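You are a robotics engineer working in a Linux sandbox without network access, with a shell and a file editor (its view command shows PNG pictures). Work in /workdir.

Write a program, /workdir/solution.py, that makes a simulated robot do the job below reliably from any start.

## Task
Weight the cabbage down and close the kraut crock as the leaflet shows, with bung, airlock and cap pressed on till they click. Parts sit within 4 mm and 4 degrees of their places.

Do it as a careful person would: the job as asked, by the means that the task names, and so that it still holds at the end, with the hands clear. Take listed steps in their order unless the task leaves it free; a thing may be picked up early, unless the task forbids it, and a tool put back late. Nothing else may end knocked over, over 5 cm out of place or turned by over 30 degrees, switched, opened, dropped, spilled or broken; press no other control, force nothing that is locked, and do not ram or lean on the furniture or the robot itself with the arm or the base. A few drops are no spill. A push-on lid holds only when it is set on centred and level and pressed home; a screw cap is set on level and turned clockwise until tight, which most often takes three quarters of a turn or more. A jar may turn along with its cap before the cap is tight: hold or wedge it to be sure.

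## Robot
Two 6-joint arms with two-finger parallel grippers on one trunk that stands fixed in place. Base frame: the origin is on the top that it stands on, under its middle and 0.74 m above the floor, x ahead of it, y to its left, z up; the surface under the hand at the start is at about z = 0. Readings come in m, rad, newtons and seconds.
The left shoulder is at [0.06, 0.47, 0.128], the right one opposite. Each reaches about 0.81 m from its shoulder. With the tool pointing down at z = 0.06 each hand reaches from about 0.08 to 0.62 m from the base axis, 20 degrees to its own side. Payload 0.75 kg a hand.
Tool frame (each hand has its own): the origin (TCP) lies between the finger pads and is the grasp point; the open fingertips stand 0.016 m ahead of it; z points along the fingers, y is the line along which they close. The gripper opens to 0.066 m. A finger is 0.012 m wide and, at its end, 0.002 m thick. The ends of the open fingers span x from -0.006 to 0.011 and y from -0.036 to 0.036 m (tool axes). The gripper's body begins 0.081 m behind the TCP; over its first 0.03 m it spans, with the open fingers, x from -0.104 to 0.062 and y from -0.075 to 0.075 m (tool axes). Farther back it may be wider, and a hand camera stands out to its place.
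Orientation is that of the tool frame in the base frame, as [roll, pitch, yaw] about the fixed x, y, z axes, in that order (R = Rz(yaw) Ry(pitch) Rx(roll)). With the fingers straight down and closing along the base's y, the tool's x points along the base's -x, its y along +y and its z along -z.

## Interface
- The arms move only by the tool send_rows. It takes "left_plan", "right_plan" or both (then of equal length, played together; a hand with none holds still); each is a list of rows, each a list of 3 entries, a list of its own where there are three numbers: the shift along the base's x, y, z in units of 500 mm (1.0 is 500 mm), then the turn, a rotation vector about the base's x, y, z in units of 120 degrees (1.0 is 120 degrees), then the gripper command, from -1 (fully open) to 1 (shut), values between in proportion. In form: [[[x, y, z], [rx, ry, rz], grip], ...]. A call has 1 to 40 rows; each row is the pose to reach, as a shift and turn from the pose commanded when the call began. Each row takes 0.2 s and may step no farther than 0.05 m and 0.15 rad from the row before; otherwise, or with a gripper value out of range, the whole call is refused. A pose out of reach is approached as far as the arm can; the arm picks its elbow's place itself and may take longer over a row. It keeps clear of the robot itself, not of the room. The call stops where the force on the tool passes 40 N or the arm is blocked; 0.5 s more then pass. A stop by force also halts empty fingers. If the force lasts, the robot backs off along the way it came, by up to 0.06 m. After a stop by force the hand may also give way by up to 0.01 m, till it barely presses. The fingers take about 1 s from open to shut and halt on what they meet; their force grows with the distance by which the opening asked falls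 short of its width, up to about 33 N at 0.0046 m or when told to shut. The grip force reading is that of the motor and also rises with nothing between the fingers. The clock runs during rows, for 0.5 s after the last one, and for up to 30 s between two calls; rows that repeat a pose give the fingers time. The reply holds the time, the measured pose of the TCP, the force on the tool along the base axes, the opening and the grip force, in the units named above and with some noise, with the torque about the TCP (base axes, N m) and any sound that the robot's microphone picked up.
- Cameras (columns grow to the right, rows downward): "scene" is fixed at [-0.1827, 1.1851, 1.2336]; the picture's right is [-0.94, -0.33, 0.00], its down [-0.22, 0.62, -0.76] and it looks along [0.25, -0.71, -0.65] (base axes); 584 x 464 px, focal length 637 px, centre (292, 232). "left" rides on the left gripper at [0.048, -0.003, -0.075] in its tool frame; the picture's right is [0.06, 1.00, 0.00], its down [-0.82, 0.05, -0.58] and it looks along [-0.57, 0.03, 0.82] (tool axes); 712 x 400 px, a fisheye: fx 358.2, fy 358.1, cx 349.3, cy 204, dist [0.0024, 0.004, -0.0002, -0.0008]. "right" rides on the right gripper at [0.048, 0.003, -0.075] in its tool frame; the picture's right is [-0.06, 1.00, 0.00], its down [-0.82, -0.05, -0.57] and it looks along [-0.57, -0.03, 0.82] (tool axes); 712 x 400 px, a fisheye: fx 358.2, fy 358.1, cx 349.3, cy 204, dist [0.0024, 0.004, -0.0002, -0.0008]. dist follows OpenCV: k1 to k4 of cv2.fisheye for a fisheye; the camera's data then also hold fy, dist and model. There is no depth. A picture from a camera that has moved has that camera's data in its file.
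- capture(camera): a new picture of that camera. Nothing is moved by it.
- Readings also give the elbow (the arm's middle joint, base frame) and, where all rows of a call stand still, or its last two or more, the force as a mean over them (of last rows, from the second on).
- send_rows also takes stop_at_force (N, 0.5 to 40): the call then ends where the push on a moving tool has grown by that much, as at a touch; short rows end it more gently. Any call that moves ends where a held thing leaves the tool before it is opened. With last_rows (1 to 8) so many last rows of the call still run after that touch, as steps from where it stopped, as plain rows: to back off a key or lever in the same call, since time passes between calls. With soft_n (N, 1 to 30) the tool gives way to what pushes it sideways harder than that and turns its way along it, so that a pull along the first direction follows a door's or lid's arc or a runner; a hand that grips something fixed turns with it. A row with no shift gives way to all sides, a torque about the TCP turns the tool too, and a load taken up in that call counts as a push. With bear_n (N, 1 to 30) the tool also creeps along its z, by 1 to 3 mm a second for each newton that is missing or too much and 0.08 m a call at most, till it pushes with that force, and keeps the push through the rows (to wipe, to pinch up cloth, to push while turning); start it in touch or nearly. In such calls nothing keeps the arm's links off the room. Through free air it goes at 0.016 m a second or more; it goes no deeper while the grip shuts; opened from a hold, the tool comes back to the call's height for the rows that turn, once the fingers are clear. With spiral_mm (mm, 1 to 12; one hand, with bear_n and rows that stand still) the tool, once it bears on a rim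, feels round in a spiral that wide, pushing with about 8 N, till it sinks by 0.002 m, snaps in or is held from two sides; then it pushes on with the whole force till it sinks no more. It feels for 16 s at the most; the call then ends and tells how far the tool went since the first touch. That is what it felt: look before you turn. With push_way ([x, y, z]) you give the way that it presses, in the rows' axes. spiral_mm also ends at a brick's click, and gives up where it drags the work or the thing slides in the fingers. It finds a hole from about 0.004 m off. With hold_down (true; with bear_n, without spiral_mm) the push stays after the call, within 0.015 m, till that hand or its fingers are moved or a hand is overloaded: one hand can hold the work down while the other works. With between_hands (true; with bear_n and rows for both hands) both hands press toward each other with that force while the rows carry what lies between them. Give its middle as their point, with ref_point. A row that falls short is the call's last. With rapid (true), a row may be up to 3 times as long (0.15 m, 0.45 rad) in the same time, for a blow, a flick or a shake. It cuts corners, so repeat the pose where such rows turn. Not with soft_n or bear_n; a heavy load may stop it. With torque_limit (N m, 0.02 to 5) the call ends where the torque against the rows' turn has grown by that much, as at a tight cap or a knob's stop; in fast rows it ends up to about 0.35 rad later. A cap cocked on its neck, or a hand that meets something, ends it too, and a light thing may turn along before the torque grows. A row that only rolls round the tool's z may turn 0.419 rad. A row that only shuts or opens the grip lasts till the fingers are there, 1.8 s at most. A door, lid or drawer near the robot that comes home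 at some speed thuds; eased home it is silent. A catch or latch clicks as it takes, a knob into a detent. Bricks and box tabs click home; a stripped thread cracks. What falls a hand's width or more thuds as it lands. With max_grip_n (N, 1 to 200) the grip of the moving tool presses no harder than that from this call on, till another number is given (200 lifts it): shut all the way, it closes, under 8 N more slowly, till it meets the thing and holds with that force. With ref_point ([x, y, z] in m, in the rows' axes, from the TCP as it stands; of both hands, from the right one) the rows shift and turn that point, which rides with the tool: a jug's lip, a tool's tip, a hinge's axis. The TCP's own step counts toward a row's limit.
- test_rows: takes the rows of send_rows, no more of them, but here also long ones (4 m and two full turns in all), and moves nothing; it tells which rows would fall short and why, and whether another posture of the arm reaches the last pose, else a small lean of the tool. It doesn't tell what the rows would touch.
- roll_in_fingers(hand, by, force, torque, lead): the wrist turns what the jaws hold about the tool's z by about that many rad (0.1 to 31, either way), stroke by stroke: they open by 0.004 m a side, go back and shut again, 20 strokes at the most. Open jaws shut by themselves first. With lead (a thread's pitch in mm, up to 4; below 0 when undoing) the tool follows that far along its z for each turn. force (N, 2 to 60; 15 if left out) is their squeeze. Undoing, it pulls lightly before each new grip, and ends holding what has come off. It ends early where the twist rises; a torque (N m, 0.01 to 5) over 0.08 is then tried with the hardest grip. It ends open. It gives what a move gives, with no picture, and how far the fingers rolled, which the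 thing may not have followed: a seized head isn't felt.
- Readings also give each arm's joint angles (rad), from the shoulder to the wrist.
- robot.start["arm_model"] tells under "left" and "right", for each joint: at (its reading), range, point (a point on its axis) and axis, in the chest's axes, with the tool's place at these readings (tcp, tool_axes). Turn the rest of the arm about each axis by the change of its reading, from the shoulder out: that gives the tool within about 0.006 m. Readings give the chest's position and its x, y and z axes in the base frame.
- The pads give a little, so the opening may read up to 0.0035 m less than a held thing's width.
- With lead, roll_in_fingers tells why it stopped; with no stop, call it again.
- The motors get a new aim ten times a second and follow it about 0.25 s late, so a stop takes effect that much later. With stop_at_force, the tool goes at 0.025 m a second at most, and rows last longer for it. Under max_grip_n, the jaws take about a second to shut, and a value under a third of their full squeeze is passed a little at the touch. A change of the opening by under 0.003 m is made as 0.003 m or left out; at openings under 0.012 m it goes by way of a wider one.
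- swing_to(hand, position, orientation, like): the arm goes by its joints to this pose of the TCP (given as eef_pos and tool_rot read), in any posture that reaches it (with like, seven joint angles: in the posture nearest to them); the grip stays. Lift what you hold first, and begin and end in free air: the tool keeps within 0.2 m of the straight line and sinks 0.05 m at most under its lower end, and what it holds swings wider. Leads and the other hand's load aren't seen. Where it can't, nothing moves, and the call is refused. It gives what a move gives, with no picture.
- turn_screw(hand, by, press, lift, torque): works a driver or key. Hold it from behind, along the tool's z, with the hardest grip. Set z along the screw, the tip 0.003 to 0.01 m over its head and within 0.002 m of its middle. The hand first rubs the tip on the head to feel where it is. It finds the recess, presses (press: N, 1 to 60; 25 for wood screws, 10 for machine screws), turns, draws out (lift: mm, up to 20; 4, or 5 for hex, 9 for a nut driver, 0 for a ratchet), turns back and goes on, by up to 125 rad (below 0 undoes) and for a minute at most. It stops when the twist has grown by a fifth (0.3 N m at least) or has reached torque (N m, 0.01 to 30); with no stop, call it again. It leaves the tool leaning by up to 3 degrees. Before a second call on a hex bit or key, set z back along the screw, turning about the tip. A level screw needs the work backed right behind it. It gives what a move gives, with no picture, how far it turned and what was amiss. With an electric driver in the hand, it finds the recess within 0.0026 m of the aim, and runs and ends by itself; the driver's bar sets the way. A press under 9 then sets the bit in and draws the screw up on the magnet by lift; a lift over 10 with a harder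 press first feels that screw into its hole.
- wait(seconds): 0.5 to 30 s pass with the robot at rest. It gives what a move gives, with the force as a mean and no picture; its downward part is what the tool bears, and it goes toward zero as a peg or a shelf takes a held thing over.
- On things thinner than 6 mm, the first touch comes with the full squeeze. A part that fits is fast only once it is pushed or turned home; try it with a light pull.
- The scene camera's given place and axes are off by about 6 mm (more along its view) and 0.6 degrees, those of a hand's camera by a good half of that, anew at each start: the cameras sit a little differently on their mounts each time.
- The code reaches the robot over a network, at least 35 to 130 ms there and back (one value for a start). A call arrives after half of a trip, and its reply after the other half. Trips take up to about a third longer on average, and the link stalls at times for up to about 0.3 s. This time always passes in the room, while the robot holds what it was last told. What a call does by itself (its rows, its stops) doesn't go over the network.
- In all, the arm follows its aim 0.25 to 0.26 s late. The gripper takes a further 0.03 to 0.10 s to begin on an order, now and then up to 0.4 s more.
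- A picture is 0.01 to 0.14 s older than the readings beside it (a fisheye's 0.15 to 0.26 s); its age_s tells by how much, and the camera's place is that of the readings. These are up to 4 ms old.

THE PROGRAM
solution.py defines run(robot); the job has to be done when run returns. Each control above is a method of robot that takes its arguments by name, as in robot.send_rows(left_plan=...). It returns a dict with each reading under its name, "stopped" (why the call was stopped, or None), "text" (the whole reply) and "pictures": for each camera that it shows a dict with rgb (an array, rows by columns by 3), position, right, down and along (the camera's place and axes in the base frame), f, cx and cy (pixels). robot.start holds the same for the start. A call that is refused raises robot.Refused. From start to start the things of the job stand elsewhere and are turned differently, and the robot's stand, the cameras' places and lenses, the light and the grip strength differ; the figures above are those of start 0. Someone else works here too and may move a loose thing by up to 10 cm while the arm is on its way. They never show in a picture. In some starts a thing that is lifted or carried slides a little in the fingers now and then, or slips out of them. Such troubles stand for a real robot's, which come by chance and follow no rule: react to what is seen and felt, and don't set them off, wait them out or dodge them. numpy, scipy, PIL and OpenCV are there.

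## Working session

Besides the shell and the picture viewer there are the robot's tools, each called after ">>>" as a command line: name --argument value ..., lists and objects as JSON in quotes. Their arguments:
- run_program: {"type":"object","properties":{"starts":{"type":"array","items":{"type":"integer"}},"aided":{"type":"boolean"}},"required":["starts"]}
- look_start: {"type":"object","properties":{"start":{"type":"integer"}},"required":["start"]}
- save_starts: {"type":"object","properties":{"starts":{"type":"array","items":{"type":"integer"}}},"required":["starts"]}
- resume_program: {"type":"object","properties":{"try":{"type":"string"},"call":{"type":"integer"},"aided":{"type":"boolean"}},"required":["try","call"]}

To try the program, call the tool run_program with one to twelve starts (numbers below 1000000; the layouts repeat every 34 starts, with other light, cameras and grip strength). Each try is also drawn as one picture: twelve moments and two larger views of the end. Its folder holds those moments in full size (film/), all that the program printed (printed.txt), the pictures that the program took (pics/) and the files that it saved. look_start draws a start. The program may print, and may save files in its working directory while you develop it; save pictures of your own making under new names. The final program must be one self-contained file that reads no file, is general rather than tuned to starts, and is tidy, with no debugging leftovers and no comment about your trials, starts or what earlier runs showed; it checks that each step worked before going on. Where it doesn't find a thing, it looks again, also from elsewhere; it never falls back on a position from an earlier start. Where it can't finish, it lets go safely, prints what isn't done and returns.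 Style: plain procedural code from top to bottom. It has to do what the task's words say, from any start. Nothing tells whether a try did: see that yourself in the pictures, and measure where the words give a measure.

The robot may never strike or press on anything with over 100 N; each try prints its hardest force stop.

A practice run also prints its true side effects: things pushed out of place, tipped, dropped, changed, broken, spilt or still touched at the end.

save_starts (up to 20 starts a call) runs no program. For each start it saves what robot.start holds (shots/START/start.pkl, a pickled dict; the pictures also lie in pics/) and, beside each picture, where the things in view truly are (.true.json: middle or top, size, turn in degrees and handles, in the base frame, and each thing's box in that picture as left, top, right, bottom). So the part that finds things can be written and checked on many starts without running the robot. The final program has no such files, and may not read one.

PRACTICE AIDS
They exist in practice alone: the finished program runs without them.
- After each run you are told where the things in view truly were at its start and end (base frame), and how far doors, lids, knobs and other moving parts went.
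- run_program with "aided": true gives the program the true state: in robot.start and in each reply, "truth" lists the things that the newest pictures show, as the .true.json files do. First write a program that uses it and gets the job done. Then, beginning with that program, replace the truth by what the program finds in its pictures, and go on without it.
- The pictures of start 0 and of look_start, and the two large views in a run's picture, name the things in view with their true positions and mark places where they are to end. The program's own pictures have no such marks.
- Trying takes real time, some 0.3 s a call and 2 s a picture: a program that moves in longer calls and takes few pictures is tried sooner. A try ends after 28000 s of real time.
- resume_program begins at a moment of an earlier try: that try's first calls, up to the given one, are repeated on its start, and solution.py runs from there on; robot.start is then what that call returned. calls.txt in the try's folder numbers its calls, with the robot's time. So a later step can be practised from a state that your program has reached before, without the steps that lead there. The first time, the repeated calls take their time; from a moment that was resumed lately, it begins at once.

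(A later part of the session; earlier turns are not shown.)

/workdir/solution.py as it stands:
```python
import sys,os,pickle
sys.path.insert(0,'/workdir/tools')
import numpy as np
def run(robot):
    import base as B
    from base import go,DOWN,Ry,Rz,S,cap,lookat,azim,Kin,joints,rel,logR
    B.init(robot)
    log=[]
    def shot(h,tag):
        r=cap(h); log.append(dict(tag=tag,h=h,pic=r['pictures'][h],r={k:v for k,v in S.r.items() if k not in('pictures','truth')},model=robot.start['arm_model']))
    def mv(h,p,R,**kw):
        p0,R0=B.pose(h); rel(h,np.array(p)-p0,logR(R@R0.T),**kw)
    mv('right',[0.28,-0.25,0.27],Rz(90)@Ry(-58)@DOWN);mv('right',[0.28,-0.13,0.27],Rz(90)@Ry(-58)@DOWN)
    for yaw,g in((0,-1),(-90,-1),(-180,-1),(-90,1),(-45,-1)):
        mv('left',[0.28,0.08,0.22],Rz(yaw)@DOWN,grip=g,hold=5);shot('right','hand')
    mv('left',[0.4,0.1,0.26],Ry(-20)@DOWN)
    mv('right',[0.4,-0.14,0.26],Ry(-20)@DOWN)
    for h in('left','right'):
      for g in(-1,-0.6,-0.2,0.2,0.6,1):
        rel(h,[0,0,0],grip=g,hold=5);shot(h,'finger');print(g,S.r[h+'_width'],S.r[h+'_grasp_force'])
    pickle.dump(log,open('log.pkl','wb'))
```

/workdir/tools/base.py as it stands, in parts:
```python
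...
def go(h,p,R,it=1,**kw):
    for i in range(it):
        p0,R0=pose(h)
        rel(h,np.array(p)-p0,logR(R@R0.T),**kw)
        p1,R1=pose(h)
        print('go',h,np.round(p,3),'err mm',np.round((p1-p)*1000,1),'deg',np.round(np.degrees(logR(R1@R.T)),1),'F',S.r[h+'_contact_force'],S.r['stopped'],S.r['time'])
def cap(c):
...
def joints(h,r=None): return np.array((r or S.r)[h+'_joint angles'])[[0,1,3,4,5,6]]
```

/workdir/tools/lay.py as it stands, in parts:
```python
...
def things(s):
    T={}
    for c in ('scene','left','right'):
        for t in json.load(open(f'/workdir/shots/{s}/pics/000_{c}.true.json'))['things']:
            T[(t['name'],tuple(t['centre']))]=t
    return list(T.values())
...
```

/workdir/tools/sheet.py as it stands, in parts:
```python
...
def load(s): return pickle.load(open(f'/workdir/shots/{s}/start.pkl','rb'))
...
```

View /workdir/view/m.jpg

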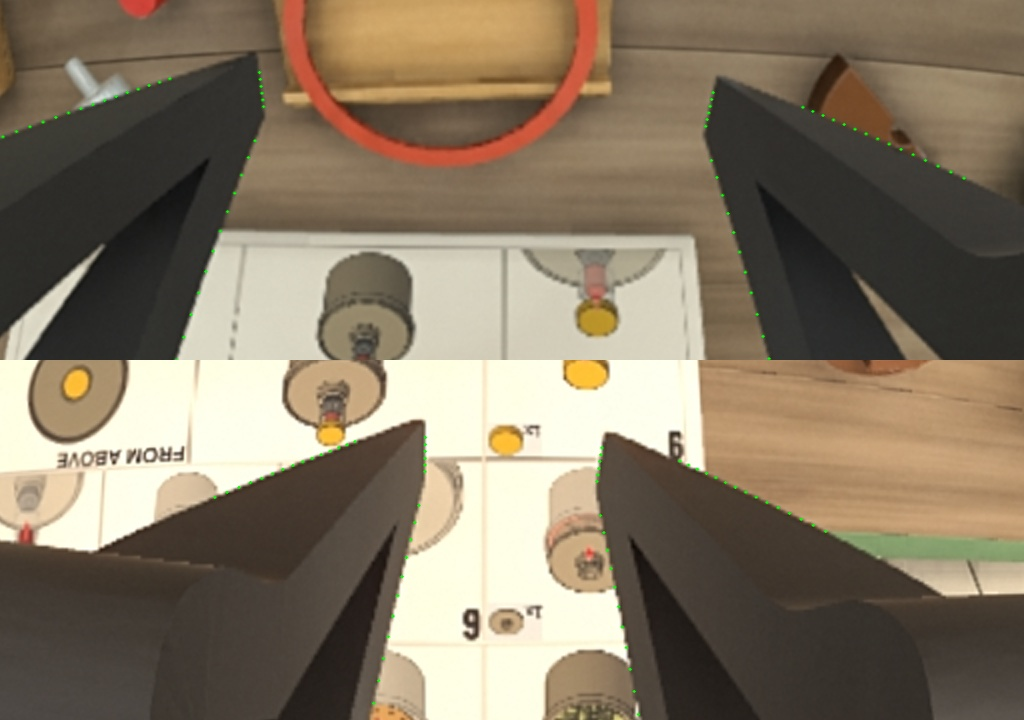

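```bash
cd /workdir
mkdir -p src; cat > src/10_geometry.py <<'E'
import cv2
import numpy as np
from scipy.spatial import ConvexHull
from scipy.spatial.transform import Rotation

HANDS = ("left", "right")
X, Y, Z = np.eye(3)
DEG = np.pi / 180
inv = np.linalg.inv
norm = np.linalg.norm


# ---------------------------------------------------------------- rigid motions

def turn(axis, angle=1.0):
    """Rotation matrices for the rotation vectors axis * angle."""
    vectors = np.asarray(axis, float) * np.asarray(angle, float)[..., None]
    return Rotation.from_rotvec(vectors.reshape(-1, 3)).as_matrix().reshape(vectors.shape + (3,))


def frame(rotation=np.eye(3), origin=(0, 0, 0)):
    rotation, origin = np.asarray(rotation), np.asarray(origin)
    pose = np.zeros(np.broadcast_shapes(rotation.shape[:-2], origin.shape[:-1]) + (4, 4))
    pose[..., :3, :3], pose[..., :3, 3], pose[..., 3, 3] = rotation, origin, 1
    return pose


def moved(pose, points):
    return points @ np.swapaxes(pose[..., :3, :3], -1, -2) + pose[..., None, :3, 3]


def shifted(pose, shift):
    return frame(origin=shift) @ pose


def nudged(pose, step):
    """The pose shifted by step[:3] and turned about its own origin by step[3:]."""
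    return frame(turn(step[3:]) @ pose[:3, :3], pose[:3, 3] + step[:3])


def step_to(start, goal):
    spin = Rotation.from_matrix(goal[:3, :3] @ start[:3, :3].T).as_rotvec()
    return np.r_[goal[:3, 3] - start[:3, 3], spin]


def unit(vectors):
    return vectors / (norm(vectors, axis=-1, keepdims=True) + 1e-12)


def angle_between(a, b):
    return np.arccos(np.clip(np.sum(unit(a) * unit(b), axis=-1), -1, 1))


def spread(metres, degrees):
    """Covariance of a pose step from standard deviations of its shift and its turn."""
    return np.diag(np.r_[np.ones(3) * metres, np.ones(3) * degrees * DEG] ** 2)


# ---------------------------------------------------------------- arm kinematics

SHOULDER = {"left": np.array([0.06, 0.47, 0.128]), "right": np.array([0.06, -0.47, 0.128])}
UPPER_ARM, FOREARM, HAND_LENGTH = np.array([0.05955, 0, 0.3]), 0.3, 0.1997
# The wrist stays bent one way, well away from its straight posture.
JOINT_LOW = np.array([-1.9, -1.2, 0.28, -2.6, 0.40, -2.9])
JOINT_HIGH = np.array([1.9, 1.15, 2.85, 2.6, 2.10, 2.9])


def chain(hand, joints):
    """Tool pose, joint axes and points on these axes, for one or many sets of joint angles."""
    q = np.moveaxis(np.asarray(joints), -1, 0)
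    waist = turn(Z, q[0])
    forearm = waist @ turn(Y, q[1] + q[2])
    rolled = forearm @ turn(Z, q[3])
    tool = rolled @ turn(Y, q[4]) @ turn(Z, q[5])
    elbow = SHOULDER[hand] + waist @ turn(Y, q[1]) @ UPPER_ARM
    wrist = elbow + FOREARM * forearm[..., 2]
    shoulder = np.broadcast_to(SHOULDER[hand], elbow.shape)
    axes = [waist[..., 2], waist[..., 1], waist[..., 1], forearm[..., 2], rolled[..., 1], tool[..., 2]]
    points = [shoulder, shoulder, elbow, wrist, wrist, wrist]
    return frame(tool, wrist + HAND_LENGTH * tool[..., 2]), np.stack(axes, -2), np.stack(points, -2)


def tool_at(hand, joints):
    return chain(hand, joints)[0]


def jacobian(hand, joints, point):
    """How a frame at this point, riding with the tool, shifts and turns with each joint."""
    _, axes, points = chain(hand, joints)
    return np.hstack([np.cross(axes, point - points), axes]).T


def joints_for(hand, pose):
    """Joint angles for tool poses; a pose out of reach gives a straight elbow."""
    wrist = pose[..., :3, 3] - HAND_LENGTH * pose[..., :3, 2] - SHOULDER[hand]
    waist = np.arctan2(wrist[..., 1], wrist[..., 0])
    reach, upper = norm(wrist, axis=-1), norm(UPPER_ARM)
    bend = np.arccos(np.clip((reach ** 2 - upper ** 2 - FOREARM ** 2) / (2 * upper * FOREARM), -1, 1))
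    offset = np.arctan2(UPPER_ARM[0], UPPER_ARM[2])
    shoulder = (np.arccos(wrist[..., 2] / reach) - offset
                - np.arctan2(FOREARM * np.sin(bend), upper + FOREARM * np.cos(bend)))
    rest = turn(Y, -shoulder - bend - offset) @ turn(Z, -waist) @ pose[..., :3, :3]
    return np.stack([waist, shoulder, bend + offset, np.arctan2(rest[..., 1, 2], rest[..., 0, 2]),
                     np.arccos(np.clip(rest[..., 2, 2], -1, 1)),
                     np.arctan2(rest[..., 2, 1], -rest[..., 2, 0])], -1)


def joint_room(joints):
    """Angle left to the nearest joint limit; negative beyond it."""
    room = np.minimum(joints - JOINT_LOW, JOINT_HIGH - joints)
    return np.minimum(room.min(-1), joints[..., 2] - JOINT_LOW[2] - 0.12)


# ---------------------------------------------------------------- solids

def tube(inner, outer, low, high):
    return np.array([inner, outer, low, high])


def hull(points):
    """A convex solid as the planes that bound it."""
    return np.unique(ConvexHull(points).equations.round(6), axis=0)


def corners(xs, ys, zs):
    return np.array([(x, y, z) for x in xs for y in ys for z in zs])


def distance_to(solid, points):
    """Signed distance of points from a tube or a hull."""
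    if solid.ndim == 2:
        return (points @ solid[:, :3].T + solid[:, 3]).max(-1)
    inner, outer, low, high = solid
    radius = np.hypot(points[..., 0], points[..., 1])
    across = np.maximum(radius - outer, inner - radius) if inner else radius - outer
    along = np.maximum(low - points[..., 2], points[..., 2] - high)
    return np.minimum(np.maximum(across, along), 0) + np.hypot(np.maximum(across, 0), np.maximum(along, 0))


def hides(solid, points, eye, margin):
    """Which sight lines from the points to the eye pass through the solid, grown by margin."""
    rays = eye - points + 1e-12
    if solid.ndim == 2:
        rate = rays @ solid[:, :3].T
        meet = (margin - points @ solid[:, :3].T - solid[:, 3]) / rate
        enter, leave = np.where(rate < 0, meet, 0).max(1), np.where(rate > 0, meet, 1).min(1)
        return np.maximum(enter, 0) < np.minimum(leave, 1)
    inner, outer, low, high = solid
    a = np.sum(rays[:, :2] ** 2, 1)
    nearest = -np.sum(rays[:, :2] * points[:, :2], 1) / a
    miss = np.sum(points[:, :2] ** 2, 1) - a * nearest ** 2
    half, bore = (np.sqrt(np.maximum(max(r, 0) ** 2 - miss, 0) / a)
                  for r in (outer + margin, inner and inner - margin))
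    ends = (np.array([[low - margin], [high + margin]]) - points[:, 2]) / rays[:, 2]
    enter = np.maximum(np.maximum(ends.min(0), nearest - half), 0)
    leave = np.minimum(np.minimum(ends.max(0), nearest + half), 1)
    return (enter < leave) & ((enter < nearest - bore) | (leave > nearest + bore))


# ---------------------------------------------------------------- edges: rows of point and tangent

def arc(radius, height, count, centre=(0, 0), start=0, end=2 * np.pi):
    a = start + (end - start) * (np.arange(count) + 0.5) / count
    return np.stack([centre[0] + radius * np.cos(a), centre[1] + radius * np.sin(a), 0 * a + height,
                     -np.sin(a), np.cos(a), 0 * a], 1)


def line(start, end, count):
    start, end = np.array(start, float), np.array(end, float)
    points = start + (end - start) * (np.arange(count)[:, None] + 0.5) / count
    return np.hstack([points, np.tile(unit(end - start), (count, 1))])


def outline(points, count):
    return np.vstack([line(a, b, count) for a, b in zip(points, np.roll(points, -1, axis=0))])


def flanks(radius, low, high, eye):
    """The two straight edges of an upright cylinder's silhouette."""
    facing = np.arctan2(eye[1], eye[0])
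    half = np.arccos(min(radius / np.hypot(eye[0], eye[1]), 1))
    count = int(np.clip((high - low) / 0.0025, 3, 14))
    sides = [radius * np.array([np.cos(a), np.sin(a), 0]) for a in (facing - half, facing + half)]
    return np.vstack([line(side + low * Z, side + high * Z, count) for side in sides])
E
python3 - <<'E'
import sys,pickle;sys.path.insert(0,'/workdir/src')
exec(open('/workdir/src/10_geometry.py').read())
np.set_printoptions(suppress=True,linewidth=160,precision=4)
for run in('005_start6','006_start1'):
  L=pickle.load(open(f'/workdir/runs/{run}/log.pkl','rb'))
  for h in HANDS:
    d=[]
    for l in L:
        r=l['r'];T=frame(Rotation.from_euler('xyz',r[h+'_tool_rot']).as_matrix(),r[h+'_eef_pos']);q=joints_for(h,T);j=np.array(r[h+'_joint angles'])[[0,1,3,4,5,6]]*([-1,1,1,-1,1,-1] if h=='left' else 1)
        d.append(q-j);assert abs(step_to(T,tool_at(h,q))).max()<1e-6
    print(h,np.mean(d,0),np.std(d,0))
E
```

```text
left [-0.0004 -0.0008  0.0011  0.0001 -0.0015 -0.0004] [0.0005 0.0011 0.0022 0.0009 0.0013 0.0012]
right [-0.0004  0.0002 -0.0004  0.0002 -0.0003  0.0003] [0.0008 0.0022 0.0039 0.001  0.0022 0.0014]
left [ 0.0001 -0.0002  0.0002 -0.0001 -0.0004 -0.0008] [0.0008 0.0007 0.001  0.0009 0.001  0.001 ]
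right [-0.0004 -0.0011  0.001  -0.0003 -0.0014  0.0002] [0.0006 0.0003 0.0006 0.0005 0.0005 0.0005]
```

```bash
cd /workdir; cat > src/20_things.py <<'E'


# ---------------------------------------------------------------- what the things look like

from types import SimpleNamespace


def shape(solids, edges=(), cylinders=(), **more):
    """Solids give occlusion and clearance; edges and cylinders' flanks are what a picture shows."""
    return SimpleNamespace(solids=solids, edges=np.vstack(edges) if edges else np.zeros((0, 6)),
                           cylinders=cylinders, **more)


SHAPES = {
    "crock": shape([tube(0, 0.071, 0, 0.066), tube(0.062, 0.071, 0, 0.122), tube(0.062, 0.078, 0.115, 0.122), tube(0.075, 0.078, 0.115, 0.132)]),
    "follower": shape([tube(0, 0.058, 0, 0.008), tube(0, 0.007, 0, 0.043)]),
    "weight": shape([tube(0, 0.058, 0, 0.033)]),
    "gasket": shape([tube(0.063, 0.072, 0, 0.004)]),
    "lid": shape([tube(0, 0.072, 0, 0.014), tube(0.013, 0.021, 0, 0.037)]),
    "bung": shape([tube(0, 0.016, 0, 0.028)]),
    "float": shape([tube(0, 0.011, 0, 0.033)]),
    "cap": shape([tube(0, 0.0215, 0, 0.013)]),
    "airlock": shape([tube(0, 0.0175, 0.026, 0.082), tube(0, 0.005, 0, 0.03)]),
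    "block": shape([hull(corners((-0.06, 0.06), (-0.03, 0.03), (0, 0.03)))]),
    "salt box": shape([hull(corners((-0.069, 0.069), (-0.059, 0.059), (0, 0.11)))]),
    "tamper": shape([tube(0, 0.04, 0, 0.11), tube(0, 0.022, 0, 0.253)]),
    "cabbage": shape([tube(0, 0.078, 0, 0.137)]),
    "leaflet": shape([hull(np.vstack([corners((-0.21, 0.21), (-0.097, 0.097), (0,)), corners((-0.21, 0.21), (0.03, 0.06), (0.265,))]))]),
    "trunk": shape([tube(0, 0.05, 0, 0.12), hull(np.vstack([corners((-0.03, 0.03), (-0.03, 0.03), (0.1,)), corners((-0.2, -0.1), (-0.03, 0.03), (0.6,))]))]),
    "arm base": shape([tube(0, 0.11, 0, 0.022), tube(0, 0.06, 0, 0.08)]),
}
E
cat > src/30_hand.py <<'E'


# ---------------------------------------------------------------- the robot's own shape and state

OPEN = 0.066
MOUNT = {"left": frame(turn((-0.49023, -0.46170, 1.45984)), (0.04822, -0.00281, -0.07504)),
         "right": frame(turn((-0.46881, -0.49813, 1.57469)), (0.04797, 0.00305, -0.07359))}
# Sections of a finger from its tip back: z, least and greatest x, inner and outer face.
FINGER = np.array([[0.0173, -0.0012, 0.0095, 0.0000, 0.0020],
                   [0.0062, -0.0053, 0.0115, 0.0011, 0.0067],
                   [-0.0050, -0.0094, 0.0140, 0.0022, 0.0118],
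                   [-0.0200, -0.0148, 0.0180, 0.0038, 0.0190],
                   [-0.0350, -0.0205, 0.0260, 0.0053, 0.0245],
                   [-0.0500, -0.0270, 0.0320, 0.0068, 0.0270],
                   [-0.0700, -0.0240, 0.0240, 0.0070, 0.0270]])
# Balls (x, y, z, radius) that cover the rail, the two camera housings and the wrist.
PALM = np.array([(0, y, -0.088, 0.024) for y in np.linspace(-0.06, 0.06, 7)]
                + [(0.048, 0, -0.078, 0.015), (0.03, 0, -0.085, 0.012), (-0.055, 0, -0.122, 0.018),
                   (-0.092, -0.01, -0.11, 0.029), (-0.092, 0.01, -0.11, 0.029),
                   (-0.01, 0, -0.125, 0.036), (-0.005, 0, -0.16, 0.04), (0, 0, -0.2, 0.042)])

world = SimpleNamespace(robot=None, arms={}, things={}, sightings=[])


def finger_corners(width, side):
    return np.array([(x, side * (width / 2 + y), z)
                     for z, *section in FINGER for x in section[:2] for y in section[2:]])


def arm_balls(hand, joints):
    """Centres and radii of balls that cover the arm and the hand, without the fingers."""
    tool, _, points = chain(hand, joints)
    shoulder, elbow, wrist = (points[..., [k], :] for k in (1, 2, 3))
    along = np.linspace(0.15, 1, 6)[:, None]
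    centres = [moved(tool, PALM[:, :3]), shoulder + (elbow - shoulder) * along, wrist + (elbow - wrist) * along]
    return np.concatenate(centres, -2), np.r_[PALM[:, 3], [0.04] * 12]


def joints(hand):
    """The true joint angles: the readings corrected by the calibrated offsets."""
    return world.arms[hand].read + world.arms[hand].offsets


def tool(hand):
    return tool_at(hand, joints(hand))


def other(hand):
    return HANDS[1 - HANDS.index(hand)]


def take_readings(reply):
    for hand, arm in world.arms.items():
        rotation = Rotation.from_euler("xyz", reply[hand + "_tool_rot"]).as_matrix()
        arm.read = joints_for(hand, frame(rotation, reply[hand + "_eef_pos"]))
        arm.width = reply[hand + "_width"]
        arm.wrench = np.r_[reply[hand + "_contact_force"], reply[hand + "_torque"]]


def add_thing(name, kind, pose):
    world.things[name] = SimpleNamespace(name=name, kind=kind, shape=SHAPES[kind], pose=pose)
    return world.things[name]


# ---------------------------------------------------------------- clearance

def room_around(points, radii, skip=()):
    """Distance of balls from the table and from every known thing."""
    room = points[..., 2].copy()
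    for thing in world.things.values():
        if thing.name not in skip:
            local = (points - thing.pose[:3, 3]) @ thing.pose[:3, :3]
            near = np.sum(local ** 2, -1) < (0.45 if thing.kind in ("leaflet", "trunk", "tamper") else 0.22) ** 2
            for solid in thing.shape.solids:
                room[near] = np.minimum(room[near], distance_to(solid, local[near]))
    return room - radii


def clearance(hand, postures, width, skip=(), load=None):
    """Room left, per posture, around the arm, around the fingers and around a load (points in tool axes)."""
    centres, radii = arm_balls(hand, postures)
    tools = tool_at(hand, postures)
    tips = moved(tools, np.vstack([finger_corners(width, 1), finger_corners(width, -1)]))
    body = room_around(centres, radii, skip).min(-1)
    fingers = room_around(tips, 0, skip).min(-1)
    carried = room_around(moved(tools, load), 0, skip).min(-1) if load is not None else 1 + 0 * body
    return body, fingers, carried


def room_between_arms(hand, postures, other_posture):
    def balls(side, posture):
        centres, radii = arm_balls(side, posture)
        tips = moved(tool_at(side, posture), corners((0,), (-0.03, 0.03), (0, -0.04)))
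        return np.concatenate([centres, tips], -2), np.r_[radii, 0.02, 0.032, 0.02, 0.032]

    (mine, radii), (theirs, _) = balls(hand, postures), balls(other(hand), other_posture)
    return (norm(mine[..., None, :] - theirs, axis=-1) - radii[:, None] - radii).min((-1, -2))
E
cat > src/40_motion.py <<'E'


# ---------------------------------------------------------------- moving

class Trouble(Exception):
    """A step that did not work out."""


def send(hand, aims, **options):
    """Play joint aims, one to a row, and return the last reply."""
    arm = world.arms[hand]
    aims = list(aims)
    while aims:
        start = tool_at(hand, arm.aim)
        rows = []
        while aims and len(rows) < 40 and (not rows or norm(rows[-1][1]) < 1.3):
            arm.aim = aims.pop(0)
            step = step_to(start, tool_at(hand, arm.aim))
            rows.append([(step[:3] / 0.5).tolist(), (step[3:] / (120 * DEG)).tolist(), 1 - 2 * arm.opening / OPEN])
        reply = world.robot.send_rows(**{hand + "_plan": rows}, **options)
        take_readings(reply)
        if reply["stopped"]:
            arm.aim = arm.read.copy()
            break
    return reply


def paced(hand, corners_of_path, pace):
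    """Joint aims along a joint path, easing in and out at each corner; pace is metres a row."""
    aims = []
    for start, end in zip(corners_of_path, corners_of_path[1:]):
        poses = tool_at(hand, np.linspace(start, end, 9))
        steps = np.array([step_to(a, b) for a, b in zip(poses, poses[1:])]) * 8
        count = int(1.5 * max(norm(steps[:, :3], axis=1).max() / pace, norm(steps[:, 3:], axis=1).max() / 0.14)) + 1
        share = np.arange(1, count + 1)[:, None] / count
        aims += list(start + (end - start) * share ** 2 * (3 - 2 * share))
    return aims


def leg_is_free(hand, start, end, load=None, skip=()):
    """A joint move is free if it keeps a good distance, or near its ends at least theirs."""
    count = int(np.abs((end - start) * (0.6, 0.6, 0.5, 0.25, 0.25, 0.12)).sum() / 0.012) + 3
    postures = np.linspace(start, end, count)
    rooms = np.stack(clearance(hand, postures, world.arms[hand].width, skip, load)
                     + (room_between_arms(hand, postures, joints(other(hand))) - 0.02,), 1)
    tips = tool_at(hand, postures)[:, :3, 3]
    slack = [np.minimum(rooms[k], 0.025) - 0.003 + 0.15 * norm(tips - tips[k], axis=1)[:, None] for k in (0, -1)]
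    return bool(np.all(rooms > np.minimum(np.minimum(*slack), 0.025)))


def route(hand, goal, load=None, skip=()):
    """Corners of a free joint path from the present posture to the goal."""
    start = joints(hand)
    if leg_is_free(hand, start, goal, load, skip):
        return [start, goal]

    def exits(posture):
        pose = tool_at(hand, posture)
        inward = unit((SHOULDER[hand] - pose[:3, 3]) * (1, 1, 0))
        shifts = [up * Z + back * inward for up in (0.05, 0.1, 0.17, 0.25) for back in (0, 0.06, 0.13)]
        found = [joints_for(hand, shifted(pose, shift)) for shift in shifts]
        found += [posture + (0, -a, b, 0, 0, 0) for a in (0.2, 0.45, 0.7) for b in (0, 0.3)]
        return [posture] + [q for q in found if joint_room(q) > -0.1 and leg_is_free(hand, posture, q, load, skip)]

    paths = [[start, a, b, goal] for b in exits(goal) for a in exits(start)] if False else None
    firsts, lasts = exits(start), exits(goal)
    paths = sorted(([start, a, b, goal] for a in firsts for b in lasts),
                   key=lambda path: norm(np.diff(path, axis=0)[:, :3], axis=1).sum())
    for path in paths:
        if leg_is_free(hand, path[1], path[2], load, skip):
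            return [q for k, q in enumerate(path) if k == 0 or norm(q - path[k - 1]) > 1e-6]
    raise Trouble(f"the {hand} arm finds no free way")


def travel(hand, goal, load=None, skip=(), pace=0.045):
    arm = world.arms[hand]
    path = [q - arm.offsets for q in route(hand, goal, load, skip)]
    aims = paced(hand, [arm.aim] + path[1:], pace)
    return send(hand, aims + aims[-1:] * 2)


def viewpoints(hand, target, distance, elevation, azimuth, roll, off_axis):
    """Tool poses whose camera sees the target from the given sides, off_axis from the tool's z."""
    sight = turn(Z, azimuth) @ turn(Y, np.pi / 2 + np.asarray(elevation)) @ turn(Z, roll)
    rotation = sight @ turn(Y, off_axis)
    return frame(rotation, target - sight[..., 2] * np.asarray(distance)[..., None] - rotation @ MOUNT[hand][:3, 3])
E
sed -i '/if False else None/d' src/40_motion.py
cat > tools/dev.py <<'E'
"""dev helpers appended to the sources"""
import pickle,os
KIND={'kraut crock':'crock','wooden follower':'follower','half weight':'weight','rubber gasket':'gasket','crock lid':'lid','rubber bung':'bung','red float':'float','airlock cap':'cap','airlock':'airlock','drying block':'block','pickling salt box':'salt box','kraut tamper':'tamper','cabbage':'cabbage','leaflet':'leaflet'}
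def truth_pose(t):
    k=KIND[t['name']];c=np.array(t['centre']);R=turn(Z,t['yaw']*DEG)
    if k=='airlock' and t['tilt']>45:
        z=-R[:,0];return frame(np.array([np.cross(Z,z),Z,z]).T,c-z*0.041)
    if k=='weight': return frame(R,[*(c-R@[0,0.030,0])[:2],t['foot_top_z'][0]])
    return frame(R,[c[0],c[1],t['foot_top_z'][0]])
def truth_things(lists):
    seen={}
    for L in lists:
        for t in L:
            if t['name'] in KIND: seen[(t['name'],tuple(np.round(t['centre'],2)))]=t
    out={}
    for t in seen.values():
        k=KIND[t['name']];T=truth_pose(t)
        if any(kk==k and norm(TT[:3,3]-T[:3,3])<0.02 for kk,TT in out.values()): continue
        n=k if k not in('weight','cabbage') else k+str(1+sum(kk==k for kk,_ in out.values()));out[n]=(k,T)
    return out
class Rec:
    def __init__(s,robot): s.r=robot;s.start=robot.start;s.Refused=robot.Refused;s.log=[('start',{},robot.start,None)]
    def __getattr__(s,n):
        def f(**kw):
            r=getattr(s.r,n)(**kw);s.log.append((n,kw,r,{h:(a.aim.copy(),a.offsets.copy()) for h,a in world.arms.items()}));return r
        return f
    def save(s): pickle.dump(s.log,open('rec.pkl','wb'))
E
cat > tools/build.py <<'E'
import glob,sys
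src=''.join(open(f).read() for f in sorted(glob.glob('/workdir/src/*.py')))
if len(sys.argv)>1: src+='\n\n'+open('/workdir/tools/dev.py').read()+'\n'+open(sys.argv[1]).read()
open('/workdir/solution.py','w').write(src)
E
cat > tools/lib.py <<'E'
import glob
for _f in sorted(glob.glob('/workdir/src/*.py'))+['/workdir/tools/dev.py']: exec(compile(open(_f).read(),_f,'exec'))
np.set_printoptions(suppress=True,linewidth=170,precision=2)
E
mkdir -p exp; cat > exp/collect.py <<'E'
def run(robot):
    robot=world.robot=Rec(robot)
    for h in HANDS: world.arms[h]=SimpleNamespace(offsets=np.zeros(6),opening=OPEN)
    take_readings(robot.start)
    for a in world.arms.values(): a.aim=a.read.copy()
    add_thing('trunk','trunk',frame())
    for h in HANDS: add_thing(h+' base','arm base',frame(origin=SHOULDER[h]*(1,1,0)))
    tr=[robot.start['truth']]
    try:
        for h,s in(('left',1),('right',-1)):
            q=joints(h).copy();q[1:]=(-0.3,1.45,0,1.9,0);send(h,paced(h,[joints(h),q],0.045)); q=q.copy();q[0]=-0.2*s;q[4]=2.05
            send(h,paced(h,[world.arms[h].aim,q],0.045));tr.append(robot.capture(camera=h)['truth'])
        tr.append(robot.capture(camera='scene')['truth'])
        for n,(k,T) in truth_things(tr).items(): add_thing(n,k,T)
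        print(list(world.things))
        home={h:joints(h) for h in HANDS};rs=np.random.RandomState(3)
        for h,names in(('left',['follower','weight1','weight2','gasket','crock']),('right',['crock','lid','bung','float','cap','airlock','block'])):
            for n in names:
                t=world.things[n];big=n in('follower','gasket','crock','lid','block');c=moved(t.pose,np.array([[0,0.03*(t.kind=='weight'),{'crock':0.1,'airlock':0.04}.get(n,0.012)]]))[0]
                for el in ((80,70,55,45,35,25,15) if n=='crock' else (80,60,45,30,20) if n!='block' else (70,45)):
                    N=400;P=viewpoints(h,c,rs.uniform(0.2,0.3,N)+0.04*(n=='crock') if big else rs.uniform(0.15,0.2,N),rs.uniform(el-7,el+7,N)*DEG,rs.uniform(-np.pi,np.pi,N),np.where(rs.rand(N)<0.5,rs.uniform(-.5,.5,N),rs.uniform(-np.pi,np.pi,N)),np.full(N,(24 if big else 22)*DEG))
                    Q=joints_for(h,P);Q=Q[joint_room(Q)>0.03]
                    if not len(Q): continue
                    b,f,_=clearance(h,Q,OPEN);Q=Q[(b>0.025)&(f>0.025)&(room_between_arms(h,Q,joints(other(h)))>0.05)]
                    for q in Q[:3]:
                        try: r=travel(h,q)
                        except Trouble as e: print(n,el,e);continue
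                        if r['stopped'] or 'reach' in r['text']: print(n,el,r['stopped'],[l for l in r['text'].split('\n') if 'reach' in l])
                        robot.capture(camera=h);robot.log[-1][2]['tag']=n;break
                    else: print('no view',n,el)
            travel(h,home[h])
    finally: robot.save()
E
python3 tools/build.py exp/collect.py
```

```text
(no output)
```

>>> run_program --starts '[18,29]' --aided true

```text
start 18: the program ran to its end; ended at 373 s after 146 calls; force stops 0; side effects: none; picture: runs/008_start18/film.png
truly, at the start (base frame, m): kraut crock middle [0.222, -0.098, 0.066], turned 0.0 degrees; wooden follower middle [0.176, 0.063, 0.022], turned 3.0 degrees; half weight middle [0.357, 0.263, 0.017], turned 18.0 degrees; half weight middle [0.096, 0.213, 0.017], turned 19.0 degrees; rubber gasket middle [0.41, 0.03, 0.018], turned -88.0 degrees; crock lid middle [0.183, -0.332, 0.019], turned -179.0 degrees; red float middle [0.37, -0.441, 0.017], turned -175.0 degrees; rubber bung middle [0.405, -0.182, 0.014], turned 176.0 degrees; airlock middle [0.32, -0.514, 0.018], turned -114.0 degrees; airlock cap middle [0.459, -0.431, 0.007], turned 104.0 degrees; cabbage middle [0.3, 0.465, 0.068], turned -70.0 degrees; pickling salt box middle [0.3, -0.65, 0.055], turned -98.0 degrees; cabbage middle [0.5, 0.445, 0.068], turned 50.0 degrees; kraut tamper middle [0.48, -0.62, 0.127], turned -90.0 degrees; drying block middle [0.405, -0.265, 0.015], turned -90.0 degrees
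truly, at the end (base frame, m): kraut crock middle [0.222, -0.098, 0.066], turned 0.0 degrees; wooden follower middle [0.176, 0.063, 0.022], turned 3.0 degrees; half weight middle [0.357, 0.263, 0.017], turned 18.0 degrees; half weight middle [0.096, 0.213, 0.017], turned 19.0 degrees; rubber gasket middle [0.41, 0.03, 0.018], turned -88.0 degrees; crock lid middle [0.183, -0.332, 0.019], turned -179.0 degrees; red float middle [0.37, -0.441, 0.017], turned -175.0 degrees; rubber bung middle [0.405, -0.182, 0.014], turned 176.0 degrees; airlock middle [0.32, -0.514, 0.018], turned -114.0 degrees; airlock cap middle [0.459, -0.431, 0.007], turned 104.0 degrees; cabbage middle [0.3, 0.465, 0.068], turned -70.0 degrees; cabbage middle [0.5, 0.445, 0.068], turned 50.0 degrees; pickling salt box middle [0.3, -0.65, 0.055], turned -98.0 degrees; kraut tamper middle [0.48, -0.62, 0.127], turned -90.0 degrees; drying block middle [0.405, -0.265, 0.015], turned -90.0 degrees
['trunk', 'left base', 'right base', 'crock', 'follower', 'weight1', 'weight2', 'gasket', 'lid', 'float', 'bung', 'airlock', 'cap', 'cabbage1', 'salt box', 'cabbage2', 'tamper', 'block']

start 29: the program ran to its end; ended at 331 s after 145 calls; force stops 0; side effects: none; picture: runs/008_start29/film.png
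truly, at the start (base frame, m): kraut crock middle [0.27, -0.051, 0.066], turned 180.0 degrees; wooden follower middle [0.224, 0.224, 0.022], turned -108.0 degrees; half weight middle [0.379, 0.356, 0.017], turned 31.0 degrees; half weight middle [0.202, 0.39, 0.017], turned 41.0 degrees; rubber gasket middle [0.41, 0.142, 0.018], turned -78.0 degrees; crock lid middle [0.166, -0.256, 0.019], turned -105.0 degrees; red float middle [0.38, -0.419, 0.017], turned -177.0 degrees; rubber bung middle [0.371, -0.324, 0.014], turned -114.0 degrees; airlock middle [0.298, -0.411, 0.018], turned 47.0 degrees; airlock cap middle [0.447, -0.033, 0.007], turned -157.0 degrees; ring rest middle [0.41, 0.142, 0.008], turned -78.0 degrees; drying block middle [0.357, -0.238, 0.015], turned -73.0 degrees; leaflet middle [0.629, -0.072, 0.133], turned -92.0 degrees; pickling salt box middle [0.3, -0.55, 0.055], turned -98.0 degrees
truly, at the end (base frame, m): kraut crock middle [0.27, -0.051, 0.066], turned 180.0 degrees; wooden follower middle [0.224, 0.224, 0.022], turned -108.0 degrees; half weight middle [0.379, 0.356, 0.017], turned 31.0 degrees; half weight middle [0.202, 0.39, 0.017], turned 41.0 degrees; rubber gasket middle [0.41, 0.142, 0.018], turned -78.0 degrees; crock lid middle [0.166, -0.256, 0.019], turned -105.0 degrees; red float middle [0.38, -0.419, 0.017], turned -177.0 degrees; rubber bung middle [0.371, -0.324, 0.014], turned -114.0 degrees; airlock middle [0.298, -0.411, 0.018], turned 47.0 degrees; airlock cap middle [0.447, -0.033, 0.007], turned -157.0 degrees; pickling salt box middle [0.3, -0.55, 0.055], turned -98.0 degrees; kraut tamper middle [0.48, -0.52, 0.127], turned -90.0 degrees; cabbage middle [0.3, 0.565, 0.068], turned -70.0 degrees;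 drying block middle [0.357, -0.238, 0.015], turned -73.0 degrees
['trunk', 'left base', 'right base', 'crock', 'follower', 'weight1', 'weight2', 'gasket', 'lid', 'float', 'bung', 'airlock', 'cap', 'block', 'leaflet', 'salt box', 'cabbage1', 'cabbage2', 'tamper']
weight2 20 None ["left hand out of reach, approached as far as the arm can: row 17 (row 17: the arm would meet the robot's body; short by 0.008 m and 0.0 rad)"]
gasket 80 None ["left hand out of reach, approached as far as the arm can: row 3 (row 3: the arm would meet the robot's body; short by 0.006 m and 0.052 rad)"]
gasket 60 None ["left hand out of reach, approached as far as the arm can: row 3 (row 3: the arm would meet the robot's body; short by 0.005 m and 0.087 rad)"]
gasket 45 None ["left hand out of reach, approached as far as the arm can: row 1 (row 1: the arm would meet the robot's body; short by 0.003 m and 0.017 rad)"]
gasket 30 None ["left hand out of reach, approached as far as the arm can: row 1 (row 1: the arm would meet the robot's body; short by 0.005 m and 0.017 rad)"]
gasket 20 None ["left hand out of reach, approached as far as the arm can: row 2 (row 2: the arm would meet the robot's body; short by 0.005 m and 0.017 rad)"]
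crock 80 None ['left hand out of reach, approached as far as the arm can: row 1 (row 1: joint 5 at its end (1 is at the shoulder); short by 0.011 m and 0.087 rad)']
crock 70 the left arm finds no free way
crock 70 the left arm finds no free way
crock 70 the left arm finds no free way
no view crock 70
crock 55 the left arm finds no free way
crock 55 the left arm finds no free way
crock 55 the left arm finds no free way
no view crock 55
crock 45 the left arm finds no free way
crock 45 the left arm finds no free way
crock 45 None ['left hand out of reach, approached as far as the arm can: row 2 (row 2: joint 5 at its end (1 is at the shoulder); short by 0.011 m and 0.052 rad)']
crock 35 None ["left hand out of reach, approached as far as the arm can: row 1 (row 1: the arm would meet the robot's body; short by 0.006 m and 0.087 rad)"]
crock 15 None ["left hand out of reach, approached as far as the arm can: row 3 (row 3: the arm would meet the robot's body; short by 0.01 m and 0.052 rad)"]
```

```bash
cd /workdir; ls; wc -l src/*.py tools/*.py exp/*.py
```

```text
exp
pics
runs
shots
solution.py
src
start0
tools
view
  184 src/10_geometry.py
   31 src/20_things.py
   97 src/30_hand.py
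   85 src/40_motion.py
   49 tools/base.py
    4 tools/build.py
   36 tools/cal1.py
   43 tools/cal2.py
   26 tools/cal3.py
   33 tools/cal4.py
   27 tools/dev.py
   85 tools/dims.py
   48 tools/fing.py
   19 tools/handgeo.py
   15 tools/lay.py
    3 tools/lib.py
   15 tools/mont.py
    9 tools/sheet.py
   94 tools/vis.py
   32 exp/collect.py
  935 total
```

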